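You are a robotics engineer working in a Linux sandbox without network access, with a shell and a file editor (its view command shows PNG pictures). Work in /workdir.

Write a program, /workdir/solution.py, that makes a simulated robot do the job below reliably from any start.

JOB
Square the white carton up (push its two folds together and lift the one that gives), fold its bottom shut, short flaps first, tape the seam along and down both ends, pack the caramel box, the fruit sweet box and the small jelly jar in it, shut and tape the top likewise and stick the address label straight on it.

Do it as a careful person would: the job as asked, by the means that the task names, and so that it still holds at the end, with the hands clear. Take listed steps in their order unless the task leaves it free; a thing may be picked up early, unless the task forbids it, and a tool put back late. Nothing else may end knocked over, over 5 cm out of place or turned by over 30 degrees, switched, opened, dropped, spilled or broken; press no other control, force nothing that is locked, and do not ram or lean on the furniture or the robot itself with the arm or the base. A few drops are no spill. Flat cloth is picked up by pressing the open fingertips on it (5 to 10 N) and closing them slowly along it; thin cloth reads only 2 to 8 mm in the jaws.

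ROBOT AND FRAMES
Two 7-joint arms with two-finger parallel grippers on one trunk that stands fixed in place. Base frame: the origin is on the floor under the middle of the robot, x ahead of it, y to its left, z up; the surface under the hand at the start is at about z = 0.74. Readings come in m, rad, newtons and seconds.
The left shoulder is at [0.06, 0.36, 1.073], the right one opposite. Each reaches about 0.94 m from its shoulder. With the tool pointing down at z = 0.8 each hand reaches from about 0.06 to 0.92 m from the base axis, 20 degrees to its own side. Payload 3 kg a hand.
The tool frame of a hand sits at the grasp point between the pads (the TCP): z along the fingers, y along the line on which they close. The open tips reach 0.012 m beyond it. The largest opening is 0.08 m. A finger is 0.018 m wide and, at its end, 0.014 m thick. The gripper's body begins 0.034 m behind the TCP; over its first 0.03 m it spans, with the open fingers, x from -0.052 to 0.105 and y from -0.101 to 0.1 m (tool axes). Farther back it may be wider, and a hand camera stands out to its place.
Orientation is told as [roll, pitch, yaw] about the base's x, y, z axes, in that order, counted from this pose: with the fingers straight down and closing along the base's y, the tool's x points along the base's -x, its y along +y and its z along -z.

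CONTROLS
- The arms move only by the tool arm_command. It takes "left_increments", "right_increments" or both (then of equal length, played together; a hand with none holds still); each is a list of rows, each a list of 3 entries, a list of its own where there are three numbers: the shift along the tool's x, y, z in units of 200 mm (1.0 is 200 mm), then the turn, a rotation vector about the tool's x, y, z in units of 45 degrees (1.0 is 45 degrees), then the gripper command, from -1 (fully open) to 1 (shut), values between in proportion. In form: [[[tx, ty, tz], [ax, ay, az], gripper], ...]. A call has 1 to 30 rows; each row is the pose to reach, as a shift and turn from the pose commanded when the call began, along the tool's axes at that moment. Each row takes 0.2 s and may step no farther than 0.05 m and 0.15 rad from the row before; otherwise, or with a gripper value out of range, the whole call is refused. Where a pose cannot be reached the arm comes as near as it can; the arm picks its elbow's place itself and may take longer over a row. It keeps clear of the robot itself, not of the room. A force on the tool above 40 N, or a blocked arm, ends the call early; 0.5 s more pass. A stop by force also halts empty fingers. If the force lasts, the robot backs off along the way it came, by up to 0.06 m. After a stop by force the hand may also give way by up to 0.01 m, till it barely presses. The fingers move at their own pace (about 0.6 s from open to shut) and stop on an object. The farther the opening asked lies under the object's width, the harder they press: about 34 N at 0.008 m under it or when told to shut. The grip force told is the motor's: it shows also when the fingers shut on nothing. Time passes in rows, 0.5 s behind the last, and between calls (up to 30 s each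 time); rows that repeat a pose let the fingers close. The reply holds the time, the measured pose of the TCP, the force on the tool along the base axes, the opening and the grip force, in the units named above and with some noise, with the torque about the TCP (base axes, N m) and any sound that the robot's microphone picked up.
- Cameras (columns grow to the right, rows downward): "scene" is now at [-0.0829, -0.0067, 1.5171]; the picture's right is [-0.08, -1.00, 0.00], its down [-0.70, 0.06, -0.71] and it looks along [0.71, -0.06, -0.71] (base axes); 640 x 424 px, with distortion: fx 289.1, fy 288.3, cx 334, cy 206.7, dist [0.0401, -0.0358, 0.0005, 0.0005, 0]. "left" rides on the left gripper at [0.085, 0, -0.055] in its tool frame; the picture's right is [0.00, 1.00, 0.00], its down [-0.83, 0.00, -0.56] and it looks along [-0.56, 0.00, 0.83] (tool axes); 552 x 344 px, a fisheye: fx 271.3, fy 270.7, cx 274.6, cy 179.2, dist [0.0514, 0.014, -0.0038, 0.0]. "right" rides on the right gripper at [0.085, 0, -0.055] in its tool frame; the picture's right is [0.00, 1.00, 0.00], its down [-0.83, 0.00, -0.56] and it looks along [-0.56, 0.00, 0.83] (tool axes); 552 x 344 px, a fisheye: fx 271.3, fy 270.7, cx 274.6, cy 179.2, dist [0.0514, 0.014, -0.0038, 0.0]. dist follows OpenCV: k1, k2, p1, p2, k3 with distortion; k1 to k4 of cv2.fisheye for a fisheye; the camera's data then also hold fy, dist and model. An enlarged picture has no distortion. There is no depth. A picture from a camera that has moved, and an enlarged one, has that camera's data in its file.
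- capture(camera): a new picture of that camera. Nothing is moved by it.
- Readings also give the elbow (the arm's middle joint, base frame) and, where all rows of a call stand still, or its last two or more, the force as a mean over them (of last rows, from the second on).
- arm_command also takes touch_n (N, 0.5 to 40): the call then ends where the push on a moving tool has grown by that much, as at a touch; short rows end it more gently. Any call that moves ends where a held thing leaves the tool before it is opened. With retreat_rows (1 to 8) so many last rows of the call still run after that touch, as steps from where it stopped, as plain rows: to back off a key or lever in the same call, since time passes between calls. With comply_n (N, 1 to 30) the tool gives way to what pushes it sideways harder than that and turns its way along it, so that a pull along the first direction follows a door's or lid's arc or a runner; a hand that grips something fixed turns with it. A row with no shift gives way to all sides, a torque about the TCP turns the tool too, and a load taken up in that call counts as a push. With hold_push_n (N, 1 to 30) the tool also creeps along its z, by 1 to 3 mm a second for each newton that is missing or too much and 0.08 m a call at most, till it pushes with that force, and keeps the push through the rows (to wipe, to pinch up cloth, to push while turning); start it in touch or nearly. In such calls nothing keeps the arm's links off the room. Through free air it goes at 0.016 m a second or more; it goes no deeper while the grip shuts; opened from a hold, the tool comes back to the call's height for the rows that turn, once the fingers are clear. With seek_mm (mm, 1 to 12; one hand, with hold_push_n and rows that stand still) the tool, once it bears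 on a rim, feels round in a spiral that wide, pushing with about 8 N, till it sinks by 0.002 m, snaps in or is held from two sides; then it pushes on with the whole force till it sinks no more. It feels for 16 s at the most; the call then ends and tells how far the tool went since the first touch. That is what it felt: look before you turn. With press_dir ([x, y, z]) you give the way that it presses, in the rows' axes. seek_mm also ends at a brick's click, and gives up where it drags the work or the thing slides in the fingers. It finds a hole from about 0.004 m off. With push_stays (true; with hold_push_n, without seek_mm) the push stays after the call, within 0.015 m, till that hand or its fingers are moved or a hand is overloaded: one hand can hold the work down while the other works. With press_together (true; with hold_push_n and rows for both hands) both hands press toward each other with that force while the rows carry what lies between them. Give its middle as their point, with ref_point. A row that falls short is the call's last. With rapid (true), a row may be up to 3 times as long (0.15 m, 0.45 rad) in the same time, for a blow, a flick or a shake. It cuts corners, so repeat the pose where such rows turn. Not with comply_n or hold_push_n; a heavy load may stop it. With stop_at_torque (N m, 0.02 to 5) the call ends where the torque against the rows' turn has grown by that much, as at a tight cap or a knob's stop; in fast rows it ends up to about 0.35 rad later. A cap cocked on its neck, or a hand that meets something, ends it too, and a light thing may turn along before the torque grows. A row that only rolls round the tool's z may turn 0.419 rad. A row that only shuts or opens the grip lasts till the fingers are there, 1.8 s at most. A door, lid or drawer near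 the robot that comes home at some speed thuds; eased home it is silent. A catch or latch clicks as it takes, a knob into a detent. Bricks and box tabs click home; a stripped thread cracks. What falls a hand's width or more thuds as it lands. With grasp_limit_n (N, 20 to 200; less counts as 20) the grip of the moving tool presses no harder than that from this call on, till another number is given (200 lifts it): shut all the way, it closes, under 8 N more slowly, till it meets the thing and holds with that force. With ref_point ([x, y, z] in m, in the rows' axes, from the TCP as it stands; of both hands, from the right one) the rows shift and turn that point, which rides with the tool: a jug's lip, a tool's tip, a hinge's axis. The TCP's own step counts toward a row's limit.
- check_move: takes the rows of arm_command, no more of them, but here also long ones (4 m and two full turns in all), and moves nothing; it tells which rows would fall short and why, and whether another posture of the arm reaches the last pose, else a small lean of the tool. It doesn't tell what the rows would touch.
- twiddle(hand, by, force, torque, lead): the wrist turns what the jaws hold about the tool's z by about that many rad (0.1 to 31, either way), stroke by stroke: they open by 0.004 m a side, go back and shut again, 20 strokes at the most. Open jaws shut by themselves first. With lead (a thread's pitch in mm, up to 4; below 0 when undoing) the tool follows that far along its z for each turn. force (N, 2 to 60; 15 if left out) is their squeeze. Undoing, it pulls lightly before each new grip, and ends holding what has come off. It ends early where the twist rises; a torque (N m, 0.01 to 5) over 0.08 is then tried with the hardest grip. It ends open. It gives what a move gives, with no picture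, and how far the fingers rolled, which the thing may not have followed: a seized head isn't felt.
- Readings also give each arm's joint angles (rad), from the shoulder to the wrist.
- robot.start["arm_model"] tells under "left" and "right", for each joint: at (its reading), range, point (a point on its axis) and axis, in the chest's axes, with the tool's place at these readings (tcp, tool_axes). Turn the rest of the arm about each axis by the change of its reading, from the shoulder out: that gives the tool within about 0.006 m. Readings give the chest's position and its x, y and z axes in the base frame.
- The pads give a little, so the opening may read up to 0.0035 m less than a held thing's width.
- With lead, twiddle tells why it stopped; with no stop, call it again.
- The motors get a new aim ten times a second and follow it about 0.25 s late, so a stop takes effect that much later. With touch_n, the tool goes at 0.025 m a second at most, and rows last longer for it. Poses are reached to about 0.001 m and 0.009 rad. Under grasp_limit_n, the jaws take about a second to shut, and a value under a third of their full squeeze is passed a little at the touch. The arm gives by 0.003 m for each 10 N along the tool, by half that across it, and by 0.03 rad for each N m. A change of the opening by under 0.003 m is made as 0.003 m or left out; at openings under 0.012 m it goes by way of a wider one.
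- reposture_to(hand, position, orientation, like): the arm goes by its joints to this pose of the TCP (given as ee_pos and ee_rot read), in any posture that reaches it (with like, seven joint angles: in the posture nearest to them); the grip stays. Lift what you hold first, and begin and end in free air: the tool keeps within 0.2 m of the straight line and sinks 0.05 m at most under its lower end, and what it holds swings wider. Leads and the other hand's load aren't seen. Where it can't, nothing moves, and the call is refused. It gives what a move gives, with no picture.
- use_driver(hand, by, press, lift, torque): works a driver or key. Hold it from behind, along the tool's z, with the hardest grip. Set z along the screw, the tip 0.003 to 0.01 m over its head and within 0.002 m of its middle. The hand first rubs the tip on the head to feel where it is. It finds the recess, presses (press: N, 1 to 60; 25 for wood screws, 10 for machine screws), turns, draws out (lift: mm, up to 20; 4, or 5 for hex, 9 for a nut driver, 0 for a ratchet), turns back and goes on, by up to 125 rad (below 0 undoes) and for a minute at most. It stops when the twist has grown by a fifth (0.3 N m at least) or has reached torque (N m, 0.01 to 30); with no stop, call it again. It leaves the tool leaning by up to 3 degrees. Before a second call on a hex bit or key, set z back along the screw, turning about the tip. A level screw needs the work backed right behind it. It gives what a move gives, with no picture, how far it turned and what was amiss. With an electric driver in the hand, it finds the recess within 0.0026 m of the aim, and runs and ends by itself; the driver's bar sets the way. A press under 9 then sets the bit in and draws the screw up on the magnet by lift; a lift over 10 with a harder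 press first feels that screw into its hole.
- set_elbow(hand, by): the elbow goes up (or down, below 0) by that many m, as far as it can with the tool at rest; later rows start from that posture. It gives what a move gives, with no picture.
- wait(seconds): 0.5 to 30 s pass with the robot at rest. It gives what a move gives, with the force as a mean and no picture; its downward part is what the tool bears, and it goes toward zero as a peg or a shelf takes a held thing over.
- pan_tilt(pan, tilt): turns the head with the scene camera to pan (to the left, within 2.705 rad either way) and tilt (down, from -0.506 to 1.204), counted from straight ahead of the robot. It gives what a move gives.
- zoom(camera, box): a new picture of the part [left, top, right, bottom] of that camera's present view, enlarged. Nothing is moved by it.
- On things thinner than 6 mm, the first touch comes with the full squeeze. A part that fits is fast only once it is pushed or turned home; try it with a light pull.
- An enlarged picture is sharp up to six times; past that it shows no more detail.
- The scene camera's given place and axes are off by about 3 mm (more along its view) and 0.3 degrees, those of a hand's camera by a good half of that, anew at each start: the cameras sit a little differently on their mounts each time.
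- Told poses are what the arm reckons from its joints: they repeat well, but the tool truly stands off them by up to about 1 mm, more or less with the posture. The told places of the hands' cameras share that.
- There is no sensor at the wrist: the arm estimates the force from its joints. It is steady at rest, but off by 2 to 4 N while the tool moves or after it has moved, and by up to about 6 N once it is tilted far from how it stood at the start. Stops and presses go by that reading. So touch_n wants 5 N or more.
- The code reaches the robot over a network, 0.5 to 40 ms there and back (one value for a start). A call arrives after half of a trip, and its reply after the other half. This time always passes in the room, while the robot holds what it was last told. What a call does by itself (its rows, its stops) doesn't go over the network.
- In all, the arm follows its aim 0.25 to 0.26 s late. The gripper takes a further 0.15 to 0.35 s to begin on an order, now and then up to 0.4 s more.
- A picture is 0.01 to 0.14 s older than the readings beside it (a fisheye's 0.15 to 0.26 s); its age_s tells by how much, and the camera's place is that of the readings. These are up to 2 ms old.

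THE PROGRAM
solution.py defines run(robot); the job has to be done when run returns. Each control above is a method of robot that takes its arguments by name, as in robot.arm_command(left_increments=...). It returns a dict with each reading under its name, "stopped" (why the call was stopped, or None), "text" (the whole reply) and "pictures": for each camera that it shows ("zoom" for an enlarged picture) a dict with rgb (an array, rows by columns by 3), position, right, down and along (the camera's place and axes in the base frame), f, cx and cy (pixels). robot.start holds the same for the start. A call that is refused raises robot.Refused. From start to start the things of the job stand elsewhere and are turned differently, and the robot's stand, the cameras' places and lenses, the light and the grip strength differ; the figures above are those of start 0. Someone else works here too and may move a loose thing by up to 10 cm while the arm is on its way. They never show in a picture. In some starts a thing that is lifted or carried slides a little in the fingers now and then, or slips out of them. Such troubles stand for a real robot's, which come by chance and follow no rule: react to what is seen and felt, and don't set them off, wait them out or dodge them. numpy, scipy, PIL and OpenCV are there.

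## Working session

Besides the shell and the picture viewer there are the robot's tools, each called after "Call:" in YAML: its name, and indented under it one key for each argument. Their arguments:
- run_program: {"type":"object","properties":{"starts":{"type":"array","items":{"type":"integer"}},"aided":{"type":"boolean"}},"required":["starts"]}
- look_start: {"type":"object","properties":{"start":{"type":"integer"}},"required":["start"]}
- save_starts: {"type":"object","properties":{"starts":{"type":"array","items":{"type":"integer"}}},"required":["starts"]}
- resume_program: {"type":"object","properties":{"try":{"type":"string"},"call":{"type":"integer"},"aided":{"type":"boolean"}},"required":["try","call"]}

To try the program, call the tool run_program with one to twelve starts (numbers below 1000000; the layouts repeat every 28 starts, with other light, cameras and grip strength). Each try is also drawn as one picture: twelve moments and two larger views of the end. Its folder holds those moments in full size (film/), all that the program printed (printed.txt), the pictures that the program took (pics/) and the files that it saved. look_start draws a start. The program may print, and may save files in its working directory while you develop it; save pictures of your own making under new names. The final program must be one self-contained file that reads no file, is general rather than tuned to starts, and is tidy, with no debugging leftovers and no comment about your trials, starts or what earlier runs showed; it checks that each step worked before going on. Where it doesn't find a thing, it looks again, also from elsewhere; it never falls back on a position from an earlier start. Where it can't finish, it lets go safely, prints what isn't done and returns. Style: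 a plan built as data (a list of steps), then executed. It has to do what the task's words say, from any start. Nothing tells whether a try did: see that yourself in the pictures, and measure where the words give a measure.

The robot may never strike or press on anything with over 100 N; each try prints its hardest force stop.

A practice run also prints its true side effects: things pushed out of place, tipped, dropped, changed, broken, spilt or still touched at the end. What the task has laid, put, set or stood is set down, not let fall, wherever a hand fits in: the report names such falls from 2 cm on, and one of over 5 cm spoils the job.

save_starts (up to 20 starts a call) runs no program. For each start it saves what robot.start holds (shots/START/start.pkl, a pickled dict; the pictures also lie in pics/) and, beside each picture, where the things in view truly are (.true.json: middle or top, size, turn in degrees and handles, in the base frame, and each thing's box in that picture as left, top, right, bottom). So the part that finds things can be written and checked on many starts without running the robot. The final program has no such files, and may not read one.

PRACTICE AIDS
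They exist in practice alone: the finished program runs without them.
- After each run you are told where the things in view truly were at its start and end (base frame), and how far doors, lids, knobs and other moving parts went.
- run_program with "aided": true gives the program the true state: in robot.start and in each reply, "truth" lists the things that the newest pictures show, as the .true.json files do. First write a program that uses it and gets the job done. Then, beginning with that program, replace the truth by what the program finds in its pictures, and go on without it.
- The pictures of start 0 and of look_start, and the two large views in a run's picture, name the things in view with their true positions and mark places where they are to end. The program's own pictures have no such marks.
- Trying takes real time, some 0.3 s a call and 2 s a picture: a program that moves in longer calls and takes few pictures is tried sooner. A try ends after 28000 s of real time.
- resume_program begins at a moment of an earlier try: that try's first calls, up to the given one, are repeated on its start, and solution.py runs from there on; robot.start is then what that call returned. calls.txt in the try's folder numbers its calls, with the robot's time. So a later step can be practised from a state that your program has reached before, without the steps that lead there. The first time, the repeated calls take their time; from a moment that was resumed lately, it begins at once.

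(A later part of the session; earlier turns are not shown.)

View /workdir/view/m.png

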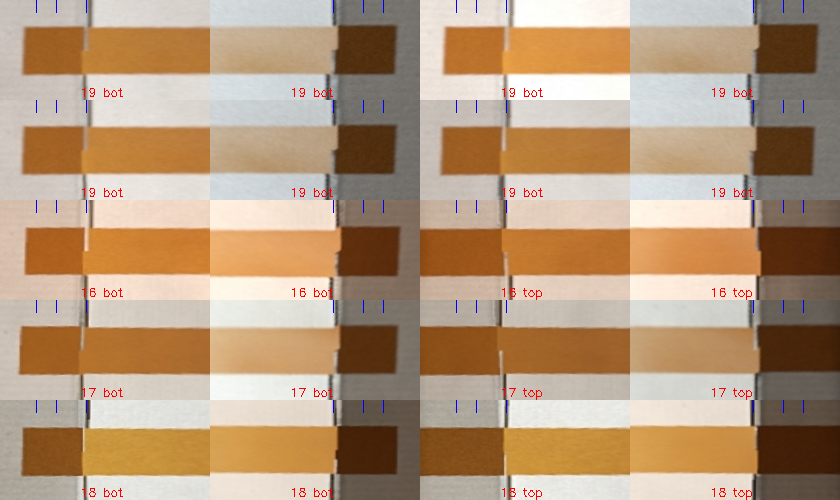

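```bash
cd /workdir && cat src/g_steps.py
```

```text
# ---------------------------------------------------------------- the steps

SETTING_TIME = 20    # seconds for which a crease is held so that it springs back less
FIRM = 14    # the downward push, in N, that keeps the lying carton from sliding while it is bent
FARTHER = vec(0.012, 0.012, 0)    # a small step away from the right shoulder

# Where the flat carton is clear of the gun, where it is opened and where it then stands;
# where the gun lay, where it can be gripped, where it waits and whether that is elsewhere; balls that fill the room for the work.
Layout = namedtuple('Layout', 'clear flat bench home berth parking aside needed')


def footprint(place, x, y):
    """Points just over the table that fill these ranges."""
    return plane(placed([block(x, y, (0.01, 0.01))], laid(*place))[0], 0.02).reshape(-1, 3)


def survey(job):
    job.search(*list(THINGS)[1:])


def gun_blocks(place):
    return placed(THINGS['tape gun'].blocks, laid(*place))


def gun_fits(rig, place, margin=0.014, play=0.015):
    """Whether the gun can lie at this place with so much play, and with a margin for the hand round its handle."""
    pose, grip = laid(*place), laid(*place) @ GUN_GRIP
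    balls = np.vstack([[(*GUN_GRIP.at(*ball[:3]), ball[3] + margin) for ball in HAND_BALLS], GUN_BALLS + vec(0, 0, 0, play)])
    return ((rig.gaps(pose.all(balls), ['table', 'tape gun']) > balls[:, 3]).all()
            and (distance(rig.room['table'], pose.all(GUN_BALLS) - Z * 0.2) < -0.04).all()
            and bool(rig.imagine(['tape gun'], carried(GUN_BALLS, GUN_GRIP)).ways('right', [[above(grip), grip, grip + 0.01 * X]], ['arm', 'table'])))


def gun_gap(rig, place, side):
    """How far the gun, which lies upright (1) or overturned (-1), is from other things and from the table's edge."""
    balls = laid(*place).all(GUN_BALLS * vec(1, side, 1, 1))
    return min(rig.gaps(balls, ['table', 'tape gun', 'leaflet']).min(), -distance(rig.room['table'], balls - Z * 0.2).max())


def gun_hoists(rig, place, side, play):
    """Whether the gun can be lifted from this place by the end of its handle, with so much reach to spare."""
    roomy = ([path[1] + play * X, *path, path[-1] + play * X] for path in hoist_paths(laid(*place), side)
             if rig.hand_gap('right', between(path), ['table', 'tape gun']) > 0.02)
    return gun_gap(rig, place, side) > 0.025 and bool(rig.ways('right', roomy, ['tape gun'], 1))


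def gun_landings(rig, place, camera):
    return [path for path in landing_paths(laid(*place), camera) if rig.imagine().hand_gap('right', path, ['table', 'tape gun']) > 0.015]


def gun_lands(rig, place):
    """Whether the gun can be laid down at this place when it hangs by the end of its handle."""
    return gun_fits(rig, place, 0.03, 0.03) and all(
        rig.ways('right', gun_landings(rig, place, camera), ['arm', 'table', 'tape gun'], 1) for camera in (1, -1))


def places_round(near, reach, yaws=(0,)):
    """Places round this one, the nearest first."""
    shifts = np.union1d(steps(-reach, reach, 0.02).round(2), steps(-0.1, 0.1, 0.01).round(2))
    return [near + shift for shift in sorted(product(shifts, shifts, yaws), key=lambda shift: norm(shift / vec(1, 1, 150)))]


def gun_berth(places, suits):
    for place in filter(suits, places):
        return place
    raise Unreachable('there is no room to grip the tape gun')


def swept(rig, **ways):
    """The balls that the arms sweep low over the table along these ways."""
    balls = np.vstack([np.c_[middles.reshape(-1, 3), np.tile(radii, len(middles))]
                       for hand, way in ways.items() for middles, radii in [rig.balls(hand, way.track, way.opening)]])
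    return balls[balls[:, 2] - balls[:, 3] < TABLE + 0.08]


def rehearse(rig, place):
    """How awkward the work is with the carton at this place, and the room that the arms need before it is packed."""
    gun, stages = carried(GUN_BALLS, GUN_GRIP), []
    for height in (BOTTOM_UP, UPRIGHT):
        bare, half, shut = (Carton(place, height, *flaps) for flaps in ((0, 0), (90, 0), (90, 90)))
        legs = tape_legs(shut, GUN_GRIP)
        if height == BOTTOM_UP:
            stages += [(shut, [], flip_paths(shut))]
        else:
            stages += [(bare, [], {'left': [packing_path(bare, name, BERTHS[name].grip)], 'right': [[rest('right')]]}) for name in GOODS]
        stages += [(shut, gun, {'left': [path[1:] for path in steady_paths(shut)], 'right': [sum(legs, [])]}),
                   (shut, gun, {'left': [straddle_path(shut)], 'right': [sum(legs[:3], [])]}),
                   (half, [], long_flap_paths(half)), (bare, [], short_flap_paths(bare))]
    cost, needed = 0, []
    for carton, load, paths in stages:
        trial = rig.imagine(['tape gun'] if load else [], load, carton=carton.blocks())
        pairs = trial.pairs(paths, ['carton'])
        if not pairs:
            return np.inf, None
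        cost += pairs[0].cost
        if carton.height == BOTTOM_UP:
            needed.append(swept(trial, left=pairs[0].left, right=pairs[0].right))
    return cost, np.vstack(needed)


def cheapest(options):
    return min(options, key=itemgetter(0), default=(np.inf, None, None))


def choose_bench(rig, table, berth):
    """The best of the likely places for the standing carton: how awkward it is, the room that it needs, and the place."""
    benches = [vec(*table.at(depth - 0.373, y, 0)[:2], yaw)
               for depth, y, yaw in product((0.105, 0.125, 0.145), steps(-0.4, 0.4, 0.025), (-49, -53, -57, -61))]
    benches.sort(key=lambda place: norm((place - (0.57, 0.35 * place[0] - 0.165, -56)) / (0.08, 0.06, 8)))
    free = (place for place in benches if place[1] < min(0.12, 0.8 * place[0] - 0.37)
            and rig.gaps(footprint(place, (-0.13, 0.13), (-0.09, 0.09)), ['table']).min() > 0.04
            and ('tape gun' not in rig.room or gun_fits(rig.imagine(carton=Carton(place - 0.015 * Y, BOTTOM_UP).blocks()), berth)))
    rated, found = ((*rehearse(rig, place), place) for place in islice(free, 40)), []
    for option in (option for option in rated if option[0] < np.inf):
        found.append(option)
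        if cheapest(found)[0] < 9.4 + 0.4 * len(found):
            break
    return cheapest(found)


def flat_area(place):
    return footprint(place, FOLDS, (-0.14, 0.14))


def flat_places(rig, table, lying):
    """Places to which the flat carton can be slid from where it lies, the nearest first."""
    places = [vec(*table.at(depth - 0.373, y, 0)[:2], lying[2] + swing)
              for depth, y, swing in product(steps(0.105, 0.245, 0.02), steps(-0.1, 0.36, 0.015), (0, -10, -20))]
    least = min(0.012, rig.gaps(flat_area(lying), ['table']).min()) - 0.004
    for place in sorted([lying, *places], key=lambda place: norm((place - lying) / (1, 1, 100))):
        if all(rig.gaps(flat_area(passed), ['table']).min() > least for passed in np.linspace(place, lying, 10)):
            yield place


def choose_flat(rig, table, lying, bench):
    """The best of the near places for opening the carton: how awkward it is, the room that it needs, and the place."""
    def rated():
        free = (place for place in flat_places(rig, table, lying)
                if rig.hand_gap('right', opening_paths(laid(*place))['right'][0], ['table']) > 0.025)
        for place in islice(free, 0, None, 2):
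            for pair in rig.pairs(opening_paths(laid(*place)))[:1]:
                for cost, hand, way in stand_up_ways(rig, laid(*place), 90, bench)[:1]:
                    stretched = not rig.ways('right', opening_paths(laid(*(place + FARTHER)))['right'], ['arm'])
                    yield (pair.cost + cost + 8 * norm((place - lying) / (1, 1, 100)) + stretched,
                           np.vstack([swept(rig, left=pair.left), swept(rig, **{hand: way})]), place)

    return cheapest(islice(rated(), 6))


def lay_out(job, aside):
    """The places for the work, with the gun left near its own place or set aside, and how awkward they are."""
    table, lying, home = laid(*job.places['table']), job.places['flat carton'], job.places['tape gun']
    rig = job.rig.imagine([*GOODS, 'flat carton', 'tape gun'])

    def with_gun(place):
        return rig.imagine(**{'tape gun': gun_blocks(place)})

    clear, berth = lying, gun_berth(places_round(home, 0.1), partial(gun_fits, rig))
    cost, needed, bench = choose_bench(rig if aside else with_gun(berth), table, berth)
    if bench is None:
        return np.inf, None
    parking = berth
    if aside:
        work = (placed([block((-0.2, 0.28), (-0.11, 0.11), (0, 0.3))], laid(*bench))
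                + placed([block((-0.3, 0.3), (-0.05, 0.5), (0, 0.02))], laid(*home)))
        parking = gun_berth(places_round(berth + (0.04, -0.38, 0), 0.3, (0, 40, -40)), partial(gun_fits, rig.imagine(work=work)))
        clear = next((place for place in flat_places(with_gun(home), table, lying)
                      if distance(gun_blocks(berth), flat_area(place)).min() > 0.025), lying)
    further, more, flat = choose_flat(with_gun(parking if aside else home), table, clear, bench)
    job.log('benches', round(cost, 1), round(further, 1))
    if flat is None:
        return np.inf, None
    points = np.vstack([*map(flat_area, (lying, (lying + flat) / 2, clear, flat)), footprint(bench, (-0.24, 0.2), (-0.12, 0.12))])
    return cost + further + 2 * aside, Layout(clear, flat, bench, home, berth, parking, aside,
                                              np.vstack([needed, more, np.insert(points, 3, 0, axis=1)]))


def plan_places(job):
    options = [lay_out(job, False)]
    if options[0][0] > 16:
        with suppress(Unreachable):
            options.append(lay_out(job, True))
    job.layout = cheapest(options)[1]
    if job.layout is None:
        raise Failed('there is no place where both arms can work on the carton')
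    job.log('places', job.layoutlog())


def stand_up_ways(rig, flat, angle, bench):
    """The best way of each hand that can stand the carton up, the better one first."""
    return sorted((way.cost, hand, way) for hand in HANDS
                  for way in rig.ways(hand, stand_up_paths(flat, angle, bench, hand), ['arm', 'carton'], 0.1)[:1])


def lies_free(job, name, place, margin):
    """Whether one of the goods at this place is so far from the room needed for the work."""
    needed = job.layout.needed
    return (distance(placed(goods_blocks(name), laid(*place)), needed[:, :3]) > needed[:, 3] + margin).all()


def shift_goods(job, name, suits):
    """Moves one of the goods to a free spot that suits: if possible one from which it can be packed."""
    rig, table, (length, width, _) = job.rig, laid(*job.places['table']), GOODS[name] / 2

    def remoteness(spot):
        beyond = norm(spot[:2] - (SHOULDER * FLIP['left'])[:2]) - (0.84 if name == JAR else 0.755)
        return (beyond > 0) * (1 + 10 * beyond + abs(spot[2]) / 45) + norm((spot - table.at(0 if name == JAR else -0.4, 0.8, 0))[:2])

    spots = [vec(*table.at(x, y, 0)[:2], heading(table.R[:, 0]) + yaw)
             for x, y, yaw in product(steps(-0.31, 0.1, 0.025), steps(0.1, 0.64, 0.025), (0, 45, -45, 90))]
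    spots = list(islice((spot for spot in sorted(spots, key=remoteness) if suits(spot)
                         and rig.gaps(footprint(spot, (-length, length), (-width, width)), ['table', name]).min() > 0.05), 0, 60, 5))
    job.log('spots', name, len(spots), spots[:1])
    if not spots:
        raise Failed('there is no room to set the %s aside' % name)
    if 'left' not in job.held:
        slants = product((-22, 22, 45), [0]) if name == JAR else product((0, 22, -22, 45), (0, 12, -12))
        grips = [goods_grip(name, pitch, roll, offset, play)
                 for pitch, roll in sorted(slants, key=lambda s: abs(s[0]) + 4 * abs(s[1])) for play in (0.02, 0.01)
                 for offset in ((0,) if name == JAR else (0, 0.025, -0.025))]
        job.take('left', name, grips, 0.02, (0,) if name == JAR else (0, 28, -28))
    job.put('left', [spot + (0, 0, spin) for spot in spots for spin in range(0, 360, LOADS[name].period)])


def packable(rig, name, place):
    """Whether one of the goods can be taken from this place with the grip that it is packed with."""
    grips = [laid(*(place + Z * spin)) @ BERTHS[name].grip for spin in range(0, 360, LOADS[name].period)]
    return bool(rig.ways('left', [[above(grip), grip, grip + 0.01 * X] for grip in grips], ['arm', name], 1))


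def clear_goods(job):
    """Sets aside the goods that lie in the way or could not be packed from where they lie."""
    for name in (JAR, CARAMEL, FRUIT):
        later = job.rig.imagine(['flat carton'], carton=Carton(job.layout.bench, UPRIGHT).blocks())
        if not (name in later.room and lies_free(job, name, job.places[name], 0.02) and packable(later, name, job.places[name])):
            shift_goods(job, name, lambda spot: lies_free(job, name, spot, 0.03))


def slide_carton(job, goal=None):
    if 'tube' not in job.places:
        job.rig.park('right')
        job.slide('left', 'flat carton', job.layout.flat if goal is None else goal, (0.085, 0, 0.012), 7)


def overbend(job, hand, hand_at):
    """Bends the lying carton on from square, lets the creases set, and eases it back.

    The hand runs ahead of the wall's arc, so that it drags the carton a little and cannot slide off its edge.
    """
    rig, angles = job.rig, steps(90, 134, 1.2)
    shift = rig.pose(hand).p - hand_at(90).p + 0.025 * unit(hand_at(91).p - hand_at(89).p)
    path = [hand_at(a) + shift for a in angles]
    job.log('alone')
    rig.move(hand, path[0], step=0.004)
    job.log('ahead')
    for _ in range(4):
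        if angles[rig.progress(hand, path)] < 130:
            rig.play({hand: path[rig.progress(hand, path) + 1:]}, touch_n=12)
            job.log('bent', angles[rig.progress(hand, path)], (rig.pose(hand).p - path[rig.progress(hand, path)].p)[2])
    rig.robot.wait(seconds=SETTING_TIME)
    angle = angles[rig.progress(hand, path)]
    rig.play({hand: rig.fitted(hand, [hand_at(a) + shift + Z * 0.0002 * (angle - a) for a in steps(angle, 82, 1.2)], Z)})
    job.log('eased')
    job.rise(hand, 0.03)


def raise_fold(job, flat, angle):
    """Pushes the folds together and lifts the right one, from this angle of the short walls to far past square."""
    rig, u = job.rig, flat.R[:, 0]
    rig.move_both({hand: paths[0][1] + Z * 0.002 for hand, paths in opening_paths(flat, angle).items()}, 0.005, touch_n=12)
    job.lower('left', backstop(flat, angle), 0.004, 6)
    rig.move('right', lifted_fold(flat, angle) + u * 0.012, step=0.004, touch_n=12)
    rig.move('right', lifted_fold(flat, angle) - u * 0.025, step=0.002, touch_n=8)
    flat = flat + u * ((rig.pose('left').at(-TIP_HALF, 0, TIP) - flat.p) @ u + LONG)

    def arc(first, last, size):
        return [lifted_fold(flat, max(a, angle)) for a in steps(first, last, size)]

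    def check(at, least, most):
        job.log('arc', at, (rig.pose('right').p - lifted_fold(flat, max(at, angle)).p) @ flat.R)
        if not least < (lifted_fold(flat, max(at, angle)).p - rig.pose('right').p) @ u < most:
< truncated lines 282-463 >
..., paths, ['table', 'label', 'carton'], 0.5)]
        job.check_hold('right')
        job.log('hanging')
        rig.move('right', *landing, step=0.005, touch_n=15)
        job.lower('right', down, 0.002)
        job.log('landed')
        job.let_go('right', 0.05)
        job.rise('right', 0.1)
    job.find_fallen('tape gun')


def topple_gun(job):
    """Rolls the gun, which has fallen on its edge, on to its side; the brown tape shows at which end of the handle its head is."""
    rig, place = job.rig, job.places['tape gun']
    view = job.look_at(laid(*place).p, ['right'])[0]
    paths = topple_paths(max(laid(*place), laid(*(place + 180 * Z)),
                             key=lambda handle: np.nansum(view.colours(handle.all(circle(0.015, 0.06, 0.127))) @ (1, 0, -1))))
    _, grip, *rolled, away = paths[rig.approach('right', paths, ['tape gun'], 0.05)]
    job.lower('right', grip)
    rig.jaws('right', 0, grasp_limit_n=20)
    job.log('on edge', rig.width('right'))
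    rig.move('right', *rolled, step=0.005, touch_n=15)
    job.log('rolled', rig.width('right'))
    rig.jaws('right', away.opening)
    rig.move('right', away, step=0.005)
    job.find_fallen('tape gun')


def take_gun(job):
    if 'right' in job.held:
        return
    rig, more = job.rig, 0.007 * job.tries
    for tried in range(6):
        rig.park('left')
        if job.looks['tape gun'][0] is GUN_ON_EDGE:
            topple_gun(job)
            continue
        if job.looks['tape gun'][0] is OVERTURNED_GUN:
            hoist_gun(job, -1)
            continue
        with suppress(Unreachable):
            if not gun_fits(rig, job.places['tape gun'], 0.007 + more, 2 * more):
                free_gun(job, 1, partial(gun_fits, rig, margin=0.014 + more, play=0.007 + 2 * more))
            return job.take('right', 'tape gun', [GUN_GRIP])
        if tried % 2:
            hoist_gun(job, 1)
    raise Failed('the tape gun does not lie so that it can be taken')


def lay_gun(job, near, droop=0.0):
    """Sets the gun down as near this place as it fits."""
    job.rig.park('left')
    places = filter(partial(gun_fits, job.rig, play=0.014 + 0.02 * job.tries), places_round(near, 0.3, (0, -20, 20)))
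    job.put('right', list(islice(places, 0, 21, 5)), 5, droop)


def park_gun(job):
    if job.layout.aside:
        slide_carton(job, job.layout.clear)
        take_gun(job)
        lay_gun(job, job.layout.parking)


def hold_down(job, path, force=25):
    rig = job.rig
    rig.move('left', path[-1] + Z * 0.004, step=0.004, touch_n=force)
    rig.press('left', [rig.pose('left')] * 5, -Z, force, push_stays=True)


def bear(job, aimed, pose, way, face):
    """Presses the roller this way on a face that should pass through the point; tells how much deeper the face lies."""
    rig, depth, shut = job.rig, 0, job.rig.width('right')
    for _ in range(6):
        goal = pose + way * depth
        rig.play({'right': between([aimed, goal], 0.003) + [goal]}, aimed)
        roller = (rig.pose('right') @ job.held['right'][1].inverse()).at(*GUN_ROLLER)
        found = (roller - face) @ way + ROLLER
        found -= max(0, rig.width('right') - shut) * norm(np.cross(roller - rig.pose('right').p, way)) / PAD
        job.log('bear', found, job.gunlog())
        if found < depth + 0.002:
            return goal, found
        aimed, depth = goal, found
    raise Failed('the roller does not find the carton')


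def roll(job, aimed, leg, shift):
    path = between([aimed, *(pose + shift for pose in leg)], 0.005)
    if job.rig.play({'right': path}, aimed, touch_n=20):
        raise Failed('the tape gun is caught')
    return path[-1]


def change_hold(job, ahead):
    """Moves the left hand from the seam to where the right arm does not meet it on the path ahead."""
    rig, paths = job.rig, steady_paths(job.carton)
    job.rise('left', 0.05)
    theirs = rig.balls('right', follow('right', between([rig.pose('right'), *ahead]), rig.joints('right')[None])[0][0, ::2])
    rated = [(way.cost + crowding(apart(*theirs, *rig.balls('left', way.track[-1:], way.opening))), way)
             for way in rig.ways('left', paths, ['carton'])]
    for cost, way in sorted(rated, key=itemgetter(0))[:24:2]:
        if cost < np.inf and rig.travel('left', way):
            rig.jaws('left', way.opening)
            job.log('steady', way.index, round(cost, 1), apart(*theirs, *rig.balls('left', follow('left', paths[way.index], rig.joints('left')[None])[0][0, -1:])).min())
            return hold_down(job, paths[way.index])
    raise Failed('the left hand finds no hold')


def check_gun(job):
    """Sees by its reel how far the gun has slid in the fingers, and sets it down if that is too far to work with."""
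    rig = job.rig
    job.check_hold('right')
    view, gun = rig.view('right'), rig.pose('right') @ GUN_GRIP.inverse()
    (slid, _, lifted), share = max((fit([view], lambda *by: Outline(GUN_REEL).moved(gun + gun.R @ by), X * guess, vec(0.01, 0.003, 0.01))
                                    for guess in steps(-0.008, 0.04, 0.008)), key=itemgetter(1))
    job.log('in hand', slid, lifted, share)
    job.hold('right', 'tape gun', GUN_GRIP - X * (slid if share > 0.6 else 0.05))
    if share < 0.6 or slid > 0.012 or abs(lifted) > 0.005 + 0.002 * job.tries:
        lay_gun(job, job.layout.parking, 0.12)
        raise Failed('the tape gun has slid in the fingers')


def poise_gun(job, weak):
    """Takes the gun to where the tape begins; gives the tilts at the walls that suit so weak a grip, as far as the arms have room."""
    rig, carton = job.rig, job.carton
    rig.park('left')
    shut = rig.imagine([], rig.load['right'], carton=carton.changed(long=90).blocks())
    holds = [path[1:] for path in steady_paths(carton)]
    options = [(tilts, shut.pairs({'left': holds, 'right': [sum(tape_legs(carton, GUN_GRIP, *tilts), [])]}, ['carton']))
               for tilts in product(np.arange(110, 111 + 14 * weak, 7), steps(26 - 14 * weak, 34, 8))]
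    weights = vec(-0.15 if job.tries % 2 else -0.05, 0.15)
    _, tilts, pairs = cheapest((pairs[0].cost + weights @ tilts, tilts, pairs) for tilts, pairs in options if pairs)
    if not pairs or not any(rig.travel('right', way) for way in {pair.right.cost: pair.right for pair in pairs}.values()):
        raise Failed('the arms find no way to tape the carton')
    job.log('poised', np.round(tilts), round(pairs[0].cost, 1))
    return tilts


def tape_seam(job):
    rig = job.rig
    job.sight(['left'])
    carton, u, weak = job.carton, job.carton.u, ramp(rig.reading['right_grasp_force'], 34, 22)
    tilts = poise_gun(job, weak)
    rig.approach('left', [straddle_path(carton)], ['carton'])
    job.confirm([rig.view('left'), rig.view('scene')])
    check_gun(job)
    legs = tape_legs(carton, job.held['right'][1], *tilts, 0.002 + 0.007 * weak + 0.002 * job.tries)
    hold_down(job, straddle_path(carton))
    job.note_carton(long=90)
    job.log('held', job.gunlog())
    if rig.move('right', *legs[0], step=0.005, touch_n=12) and rig.progress('right', legs[0]) < 2:
        raise Failed('the tape gun meets something beside the carton')
    aimed, along = bear(job, rig.pose('right'), legs[1][0], -u, carton.at(LONG + CARD, 0, 0))
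    shift = -u * along
    aimed = roll(job, aimed, legs[1], shift)
    aimed, down = bear(job, aimed, legs[2][0] + shift, -Z, carton.at(0, 0, 0))
    shift = shift - Z * down
    roll(job, aimed, legs[2], shift)
    change_hold(job, sum(legs[3:], []))
    aimed = roll(job, rig.pose('right'), legs[3], shift)
    aimed, along = bear(job, aimed, legs[4][0] + shift, u, carton.at(-LONG - CARD, 0, 0) + shift)
    roll(job, aimed, legs[4], shift + u * along)
    rig.move('right', *legs[5], step=0.004)
    job.rise('left', 0.05)


def put_gun(job):
    if 'right' in job.held:
        lay_gun(job, job.layout.parking)


def shift_parcel(job):
    """Pushes the taped carton to the left if it stands where the gun belongs."""
    left, home = laid(*job.places['table']).R[:, 1], job.layout.home
    berth = gun_berth(places_round(home, 0.2), partial(gun_fits, job.rig.imagine(['carton'])))
    job.layout = job.layout._replace(berth=berth)

    def enough(by):
        rig = job.rig.imagine(carton=job.carton.changed(place=job.carton.place + left * (by - 0.01)).blocks())
        return gun_fits(rig, berth) and rig.ways('right', drag_paths(laid(*berth), laid(*home), GUN_HUB), ['arm', 'tape gun'], 1)

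    by = next(filter(enough, steps(0, 0.3, 0.02)), 0)
    if by:
        job.log('benches', 'parcel', round(by, 2))
        job.bench = job.carton.place + left * (by + 0.04)
        job.sight()


def fetch_gun(job):
    if norm((job.places['tape gun'] - job.layout.berth) / (1, 1, 250)) > 0.06 or job.looks['tape gun'][0] is not THINGS['tape gun']:
        take_gun(job)
        lay_gun(job, job.layout.berth)


def return_gun(job):
    slide_gun(job, job.layout.home)


def taped(view, carton, line):
    """Whether brown tape shows at each of these points of the seam."""
    brown = tint(view.colours(np.array(line)[:, None] + vec(-0.055, -0.012, 0.012, 0.055)[:, None] * carton.w), 0, 2)
    return brown[:, 1:3].min(1) - brown[:, ::3].max(1) > 0.3


def check_tape(job):
    job.sight()
    rig, carton = job.rig, job.carton
    for hand in HANDS:
        out = SIDE[hand] * carton.u
        end = carton.pose.p + out * LONG
        rig.approach(hand, [[Pose(end + o * 0.12 + Z * 0.12, leaning(o, 12, o), 0.08)] for a in (0, 25, -25, 45, -45) for o in [turn(Z, a) @ out]],
                     dislike=0.1)
        line = [end - out * along for along in steps(0.01, LONG, 0.01)] + [end + out * CARD - Z * down for down in steps(0.012, 0.04, 0.007)]
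        covered = taped(rig.view(hand), carton, line)
        if not covered.all():
            job.note_carton(long=90 if covered.any() else 45)
            raise Failed('the tape does not cover the seam and both ends')


def flip_carton(job):
    if job.carton.height == UPRIGHT:
        return
    rig = job.rig
    paths, carton = job.close_in(flip_paths), job.carton
    rig.move_both({hand: paths[hand][1] + carton.u * SIDE[hand] * 0.006 for hand in HANDS}, 0.006)
    rig.move_both({hand: paths[hand][1] for hand in HANDS}, 0.001, touch_n=8)
    rig.play({hand: [rig.pose(hand)] * 10 for hand in HANDS}, hold_push_n=14, press_together=True)
    for first, last, options in ((1, -16, {}), (-17, -6, {'touch_n': 18}), (-7, -1, {'touch_n': 10})):
        job.log('flip', first)
        if rig.play({hand: rig.fitted(hand, paths[hand][first:last], carton.u) for hand in HANDS}, hold_push_n=14, press_together=True, **options):
            break
    job.log('down')
    rig.move_both({hand: paths[hand][-1] for hand in HANDS}, 0.002)
    job.log('free')
    job.note_carton(height=UPRIGHT, short=0, long=0)


def check_upright(job):
    views = job.sight()
    shut = job.carton.changed(height=BOTTOM_UP)
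    if taped(views[0], shut, [shut.at(along, 0, 0) for along in steps(-0.1, 0.1, 0.02)]).mean() > 0.7:
        job.note_carton(height=BOTTOM_UP, short=90, long=90)
        raise Failed('the carton still stands bottom up')


def pack(job, name):
    rig = job.rig
    if 'left' not in job.held:
        if not packable(rig, name, job.places[name]):
            shift_goods(job, name, lambda spot: norm((spot - job.carton.place)[:2]) > 0.3)
        job.take('left', name, [BERTHS[name].grip])
    views = job.sight(['right'])
    rig.park('right')
    rig.approach('left', [packing_path(job.carton, name, job.held['left'][1])], ['carton', 'table'])
    job.check_hold('left')
    job.note_carton(place=job.confirm(views + [rig.view('left')]))
    path = packing_path(job.carton, name, job.held['left'][1])
    rig.move('left', *path[:-1], step=0.005, touch_n=8)
    high = job.lower('left', path[-1], 0.002)
    job.log('lowered', high)
    if high > 0.005 + 0.004 * job.tries:
        rig.move('left', *path[-3::-1], step=0.008)
        raise Failed('the %s catches on something in the carton' % name)
    job.let_go('left', GOODS[name][1] + 0.012)
    now = rig.pose('left')
    rig.move('left', now - now.R[:, 2] * 0.01 + Z * 0.01, step=0.003)
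    rig.move('left', now + Z * 0.04, now + Z * 0.24, step=0.01)
    job.log('out', rig.view('left') and '', job.goodslog())


def take_label(job):
    rig = job.rig
    rig.park('left')
    styles = [style for style in PINCHES if any(way.cost < 1.5 for way in rig.ways('right', label_paths(job.carton, style), ['carton']))]
    index, (over, before, pinch, lifted, away) = job.reach_for('right', 'label', lambda label: [pinch_path(label, style) for style in styles], 0.2)
    job.pinch = styles[index]
    job.log('benches', job.pinch)
    rig.move('right', over, before)
    rig.move('right', pinch, step=0.004, touch_n=8)
    rig.move('right', rig.pose('right') + (lifted.p - pinch.p), step=0.004)
    rig.jaws('right', 0, grasp_limit_n=200)
    job.log('pinched', rig.width('right'), job.labellog())
    rig.move('right', away.jaws(0), step=0.005)
    job.log('drawn', rig.width('right'), job.labellog())
    if rig.width('right') < 0.0003 and job.find('label', [rig.view('right')], around(job.places['label'], 0.02)):
        raise Failed('the label is still on its feeder')
    rig.load['right'] = [(x, 0, z, 0.03) for x in (-0.015, 0.015) for z in (0.035, 0.08)]


def stick_label(job):
    rig = job.rig
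    job.sight(['left'])
    rig.park('left')
    paths = label_paths(job.carton, job.pinch)
    index = rig.approach('right', paths, ['carton'])
    over, *lay, away = paths[index]
    job.log('over', index, job.labellog())
    rig.move('right', over, *lay, step=0.004)
    job.log('laid')
    rig.jaws('right', 0.012)
    rig.move('right', away.jaws(0.012), step=0.003)
    rig.load['right'] = []


def press_label(job):
    rig, carton = job.rig, job.carton
    rig.park('right')
    paths = [[tip_at(carton.at(along, LABEL_ASIDE, height), axes(-Z, s * carton.u), -Z, 0.03) for along in (-0.038, 0, 0.038) for height in (0.015, 0)]
             for s in (1, -1)]
    path = paths[rig.approach('left', [[path[0] + Z * 0.1, *path] for path in paths], ['carton'])]
    for over, touch in zip(path[::2], path[1::2]):
        rig.move('left', over)
        job.lower('left', touch, 0.004)
        rig.move('left', over)
    job.rise('left', 0.1)


def check_label(job):
    """Looks for the label's edges where it lies on the tape."""
    views, top = job.sight(), job.carton.pose
    outline = Outline(edges([(-0.057, -0.022, 0), (-0.057, -0.038, 0), (0.057, -0.038, 0), (0.057, -0.022, 0)], white_edge, 0.005, False))
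    (_, _, askew), share = fit(views, lambda x, y, yaw: outline.moved(top @ Pose((x, y, 0), turn(Z, yaw))),
                               (0, LABEL_ASIDE, 0), vec(0.01, 0.01, 5), 0.014)
    job.log('label', job.stucklog(), askew, share)
    if share < 0.5 or abs(askew) > 6:
        raise Failed('the label does not lie straight on the top')


def stand_clear(job):
    job.rig.park(*HANDS)
```

```bash
cd /workdir && export OMP_NUM_THREADS=1 && cat dev/st.py && cat src/d_view.py && cat src/h_plan.py
```

```text
exec(open('/workdir/dev/fake.py').read())
exec(open('/workdir/dev/dbg.py').read())
Job.log = lambda *a: None
def state(run, step):
    st = _thaw(pickle.load(open(glob.glob('/workdir/runs/%s*/state%d.pkl' % (run, step))[0], 'rb')))
    job = Job(Fake()); job.__dict__.update(st['job']); job.rig.__dict__.update(st['rig']); return job
def pics(run):
    out = pickle.load(open(glob.glob('/workdir/runs/%s*/pics.pkl' % run)[0], 'rb'))
    for p in out:
        d = dict(p['pic']); d['rgb'] = cv2.imdecode(d['rgb'], 1)[..., ::-1]; p['view'] = View(d, *robot_balls(*p['q'], p['op']))
    return out
L = pickle.load(open('/workdir/dev/layouts.pkl', 'rb'))
def mkjob(s):
    job = Job(Fake())
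    for n, p in L[s].items(): job.note({'gun': 'tape gun'}.get(n, n), p)
    job.gun_home = job.places['tape gun']; return job
exec(open('/workdir/dev/ov.py').read())
def by_layout(step):
    d = {}
    for f in sorted(glob.glob('/workdir/runs/*/state%d.pkl' % step)):
        r = f.split('/')[-2]
        if r >= '078': d[int(r.split('start')[1]) % 28] = r
    return dict(sorted(d.items()))
# ---------------------------------------------------------------- pictures

class View:
    """A picture with its camera and the balls that cover the robot's own parts."""

    def __init__(self, picture, middles, radii):
        self.data = picture
        self.eye = np.array(picture['position'])
        self.R = np.array([picture['right'], picture['down'], picture['along']])
        self.rgb = np.asarray(picture['rgb'], np.float32)
        outside = norm(middles - self.eye) > radii + 0.01
        self.middles, self.radii = middles[outside] - self.eye, radii[outside]

    def pixels(self, points):
        local = (points - self.eye) @ self.R.T
        x, y = np.moveaxis(local[..., :2] / np.maximum(local[..., 2:], 1e-3), -1, 0)
        r2 = x * x + y * y + 1e-12
        k = self.data.get('dist')
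        if self.data.get('model') == 'fisheye':
            t = np.arctan(np.sqrt(r2))
            x, y = np.array([x, y]) * t * np.polyval([*k[::-1], 1], t * t) / np.sqrt(r2)
        elif k is not None:
            scale = np.polyval([k[4], k[1], k[0], 1], np.minimum(r2, 2.2))
            x, y = (x * scale + 2 * k[2] * x * y + k[3] * (r2 + 2 * x * x),
                    y * scale + 2 * k[3] * x * y + k[2] * (r2 + 2 * y * y))
        return self.data['cx'] + self.data['f'] * x, self.data['cy'] + self.data.get('fy', self.data['f']) * y

    def hidden(self, points):
        rays = (points - self.eye).astype(np.float32)
        far = norm(rays)
        hit = np.zeros(far.shape, bool)
        for middle, radius in zip(self.middles.astype(np.float32), self.radii):
            depth = rays @ middle / far
            hit |= (depth > np.sqrt(middle @ middle - radius ** 2)) & (depth < far)
        return hit

    def colours(self, points):
        """The colour in which each point shows; not a number outside the picture or behind the robot."""
        x, y = self.pixels(points)
        rgb = np.stack([ndimage.map_coordinates(self.rgb[..., i], [y, x], order=1, cval=np.nan) for i in range(3)], -1)
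        rgb[self.hidden(points)] = np.nan
        return rgb


def plane(box, size):
    """A grid of points over the top of a box."""
    a, b = (np.arange(-h, h + size / 2, size) for h in box.half[:2])
    return box.at(0, 0, box.half[2]) + a[:, None, None] * box.R[:, 0] + b[:, None] * box.R[:, 1]


def ramp(value, low, high):
    return np.clip((value - low) / (high - low), 0, 1)


def tint(rgb, a, b):
    """How much stronger one channel is than another."""
    return np.log((rgb[..., a] + 6) / (rgb[..., b] + 6))


def green(rgb):
    return 1.0 * (tint(rgb, 1, 0) > 0.05)


def ochre(rgb):
    return (tint(rgb, 1, 2) - tint(rgb, 0, 1) > 0.2) * (tint(rgb, 0, 1) > 0.05) - green(rgb)


def yellower(inside, outside):
    return tint(outside, 1, 2) - tint(outside, 0, 1) - tint(inside, 1, 2) + tint(inside, 0, 1)


def greener(inside, outside):
    return tint(outside, 1, 0) - tint(inside, 1, 0)


# How well the colours inside and outside of an edge suit each kind of edge, from 0 to 1.

def any_edge(inside, outside):
    return ramp(norm(np.log((inside + 10) / (outside + 10))), 0.08, 0.45)


def white_edge(inside, outside):
    return ramp(np.log((inside[..., 2] + 10) / (outside[..., 2] + 10)), 0.05, 0.35) * ramp(tint(inside, 0, 2), 0.5, 0.3)


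def glare_edge(inside, outside):
    return ramp(np.log((inside.mean(-1) + 10) / (outside.mean(-1) + 10)), 0.03, 0.18) * ramp(inside.mean(-1), 190, 220)


def yellow_rim(inside, outside):
    return white_edge(inside, outside) * ramp(greener(inside, outside), 0.05, 0.01) * ramp(yellower(inside, outside), 0.03, 0.2)


def yellow_glare(inside, outside):
    return glare_edge(inside, outside) * ramp(greener(inside, outside), 0.05, 0.01)


def green_rim(inside, outside):
    return white_edge(inside, outside) * ramp(greener(inside, outside), -0.02, 0.08)


def green_glare(inside, outside):
    return glare_edge(inside, outside) * np.maximum(ramp(yellower(inside, outside), 0.25, 0.1), ramp(greener(inside, outside), 0, 0.08))


def dark_rim(inside, outside):
    return ramp(np.log((inside[..., 0] + 10) / (outside[..., 0] + 10)), 0.2, 0.7) * ramp(tint(outside, 0, 2), 0.25, 0.05)


def red_edge(inside, outside):
    return ramp(tint(inside, 0, 1) - tint(outside, 0, 1), 0.05, 0.3) * ramp(tint(inside, 0, 1), 0.55, 0.8)


def gold_edge(inside, outside):
    gold = ramp(tint(inside, 1, 2) - tint(inside, 0, 1), 0.0, 0.2) * ramp(tint(inside, 0, 1), 0.5, 0.38)
    return any_edge(inside, outside) * np.maximum(gold, ramp(inside[..., 0], 205, 230))


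def grey_edge(inside, outside):
    return any_edge(inside, outside) * ramp(tint(inside, 0, 2), 0.35, 0.2)


def wood_edge(inside, outside):
    return any_edge(inside, outside) * ramp(tint(inside, 0, 2), 0.1, 0.25)


class Outline:
    """Points on the edges of a thing, each with its way along the edge, its way outward and its kind of edge."""

    def __init__(self, *parts):
        self.points, self.along, self.out, self.kinds = (np.concatenate(column) for column in zip(*parts))

    def moved(self, pose):
        return Outline((self.points @ pose.R.T + pose.p, self.along @ pose.R.T, self.out @ pose.R.T, self.kinds))

    def outward(self, eye):
        """For each point, the way across the edge and out of the thing as it is seen from the eye."""
        across = unit(np.cross(self.along, self.points - eye))
        return across * np.sign((across * self.out).sum(1, keepdims=True))


class Panels:
    """The outline of white panels, each given by a corner and two sides."""

    def __init__(self, panels):
        self.panels = np.array(panels)
        corner, a, b = self.panels.transpose(1, 0, 2)
        starts, sides = np.vstack([corner, corner + b, corner, corner + a]), np.vstack([a, a, b, b])
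        self.points = (starts[:, None] + np.linspace(0.1, 0.9, 8)[:, None] * sides[:, None]).reshape(-1, 3)
        self.along = np.repeat(sides, 8, 0)
        self.kinds = [white_edge] * len(self.points)

    def covers(self, eye, points):
        corner, a, b = self.panels.transpose(1, 0, 2)
        depth, s, t = np.linalg.inv(np.stack([corner - eye, a, b], 2)).transpose(1, 0, 2) @ (points - eye).T
        return ((s > 0) & (s < depth) & (t > 0) & (t < depth)).any(0)[:, None]

    def outward(self, eye):
        """As for an outline, but nought where a panel lies on both sides of the edge."""
        across = unit(np.cross(self.along, self.points - eye))
        return across * (1.0 * self.covers(eye, self.points - 0.003 * across) - self.covers(eye, self.points + 0.003 * across))


def edges(corners, kind, spacing=0.008, closed=True):
    """Part of an outline: level edges that run anticlockwise."""
    corners = np.array(corners, float)
    points, along = [], []
    for a, b in zip(corners, np.roll(corners, -1, 0)[:None if closed else -1]):
        count = max(1, round(norm(b - a) / spacing))
        points += [a + (b - a) * (i + 0.5) / count for i in range(count)]
        along += [unit(b - a)] * count
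    return points, along, np.cross(along, Z), [kind] * len(points)


def oblong(a, b, z, x=0.0, y=0.0):
    return [(x + a, y - b, z), (x + a, y + b, z), (x - a, y + b, z), (x - a, y - b, z)]


def circle(radius, z, x=0.0, y=0.0):
    return [(x + radius * cos(a), y + radius * sin(a), z) for a in range(0, 360, 15)]


def spot(view, outline, area, yaws, cell=0.003, skip=()):
    """The best place (x, y, yaw) for an outline within an area, and how well it suits there."""
    margin = int(norm(outline.points[:, :2]).max() / cell) + 2
    level = TABLE + outline.points[:, 2].mean()
    grid = plane(Box((*area.c[:2], level), area.R, (*(area.half[:2] + margin * cell), 0)), cell)
    rgb = view.colours(grid)
    for box, level in product(skip, (0, 0.95)):
        height = box.c[2] + level * box.half[2]
        rgb[distance([box], view.eye + (grid - view.eye) * (height - view.eye[2]) / (grid[..., 2:] - view.eye[2])) < 0] = np.nan
    shifted = [cv2.warpAffine(rgb, np.float32([[1, 0, 1.2 * sin(a)], [0, 1, 1.2 * cos(a)]]), rgb.shape[1::-1])
               for a in range(0, 360, 30)]
    suits = {kind: [cv2.blur(cv2.dilate(np.nan_to_num(kind(shifted[k], shifted[k - 6])), np.ones((2, 2))), (2, 2), anchor=(0, 0))
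                    for k in range(12)] for kind in set(outline.kinds)}
    rows, columns = np.array(grid.shape[:2]) - 2 * margin
    best = (-1, None)
    for yaw in yaws:
        R = area.R.T @ turn(Z, yaw)
        total = np.zeros((rows, columns), np.float32)
        for point, out, kind in zip(outline.points @ R.T, outline.out @ R.T, outline.kinds):
            i, j = np.round(point[:2] / cell).astype(int) + margin
            total += suits[kind][round(heading(out) / 30)][i:i + rows, j:j + columns]
        i, j = np.unravel_index(total.argmax(), total.shape)
        if total[i, j] > best[0]:
            best = total[i, j], vec(*grid[i + margin, j + margin, :2], yaw)
    return best[1], best[0] / len(outline.points)


def hunt(view, model, guess):
    """The place (x, y, yaw) near the guess at which a model of panels suits best."""
    shifts = vec(*product(steps(-0.15, 0.15, 0.012), steps(-0.15, 0.15, 0.012), [0]))
    best = (-1, None)
    for yaw in guess[2] + steps(-48, 48, 6):
        panels = model(*guess[:2], yaw, *guess[3:])
        across = 0.008 * panels.outward(view.eye)
        rim = norm(across) > 0
        inside, outside = (view.colours(shifts[:, None] + (panels.points + side * across)[rim]) for side in (-1, 1))
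        scores = np.nan_to_num(white_edge(inside, outside), nan=0.3).mean(1)
        if scores.max() > best[0]:
            best = scores.max(), vec(*(guess[:2] + shifts[scores.argmax(), :2]), yaw)
    return best[1]


def fit(views, model, guess, doubt, reach=0.008):
    """The numbers that lay the model's outline on the edges in the views, and the share of it that is found."""
    values = guess = np.array(guess, float)
    for span in (reach, reach / 2, 0.003):
        outline, marks, seen = model(*values), [], 0
        for view in views:
            across = outline.outward(view.eye)
            pixel = np.median(norm(outline.points - view.eye)) / view.data['f']
            offsets = np.arange(-span - pixel, span + 1.01 * pixel, pixel / 4)
            rgb = view.colours(outline.points[:, None] + offsets[:, None] * across[:, None])
            inside, outside, offsets = rgb[:, :-8], rgb[:, 8:], offsets[4:-4]
            strength = norm(inside - outside)
            shown = np.isfinite(strength).all(1) & (norm(across) > 0)
            suits = np.array([kind(i, o) for kind, i, o in zip(outline.kinds, inside, outside)])
            strength = np.nan_to_num(strength * (ndimage.maximum_filter1d(np.nan_to_num(suits), 7) > 0.15))
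            pick = (strength * np.exp(-0.5 * (offsets / span) ** 2)).argmax(1)
            good = shown & (strength.max(1) > 8)
            marks.append((good, (outline.points + offsets[pick, None] * across)[good], across[good]))
            seen += shown.sum()

        def misses(values):
            points = model(*values).points
            return np.hstack([((points[good] - mark) * across).sum(1) / 0.0008 for good, mark, across in marks])

        values = least_squares(lambda v: np.hstack([misses(v), (v - guess) / doubt]), values, loss='cauchy', x_scale=doubt).x
    return values, (np.abs(misses(values)) < 2.5).sum() / max(seen, 0.4 * len(outline.points))


# ---------------------------------------------------------------- the plan
# Each step: what it is, how it is done, and how many steps to go back if it fails.

Step = namedtuple('Step', 'what action back arguments', defaults=(0, ()))
PLAN = [
    Step('look the table over', survey),
    Step('choose where to work', plan_places, 1),
    Step('set the goods aside', clear_goods),
    Step('set the tape gun aside', park_gun),
    Step('slide the flat carton between the hands', slide_carton),
    Step('open the carton', open_carton, 1),
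    Step('square the carton', square_carton, 2),
    Step('stand the carton bottom up', stand_carton_up, 1),
    Step('fold the short bottom flaps', fold_short_flaps),
    Step('fold the long bottom flaps', fold_long_flaps, 1),
    Step('take the tape gun', take_gun),
    Step('tape the bottom', tape_seam, 1),
    Step('put the tape gun down', put_gun),
    Step('check the bottom tape', check_tape, 3),
    Step('turn the carton upright', flip_carton),
    Step('check that it stands upright', check_upright, 1),
    Step('pack the caramel box', pack, 0, [CARAMEL]),
    Step('pack the fruit sweet box', pack, 0, [FRUIT]),
    Step('pack the jelly jar', pack, 0, [JAR]),
    Step('fold the short top flaps', fold_short_flaps),
    Step('fold the long top flaps', fold_long_flaps, 1),
    Step('take the tape gun again', take_gun),
    Step('tape the top', tape_seam, 1),
    Step('put the tape gun down again', put_gun),
    Step('check the top tape', check_tape, 3),
    Step('take the label', take_label),
    Step('stick the label on', stick_label),
    Step('press the label down', press_label),
    Step('check the label', check_label, 3),
    Step('slide the parcel aside', shift_parcel),
    Step('fetch the tape gun', fetch_gun, 1),
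    Step('slide the tape gun back', return_gun),
    Step('take the hands away', stand_clear),
]
TRIES = 4


def run(robot):
    job, at, failures = Job(robot), 0, [0] * len(PLAN)
    while at < len(PLAN):
        step, job.tries = PLAN[at], max(failures[at:])
        try:
            step.action(job, *step.arguments)
            at += 1
        except (Failed, robot.Refused) as why:
            print('Could not %s: %s.' % (step.what, why))
            failures[at] += 1
            job.back_off()
            if failures[at] == TRIES:
                job.give_up()
                print('Not done: %s.' % '; '.join(step.what for step in PLAN[at:]))
                return
            at -= step.back
```

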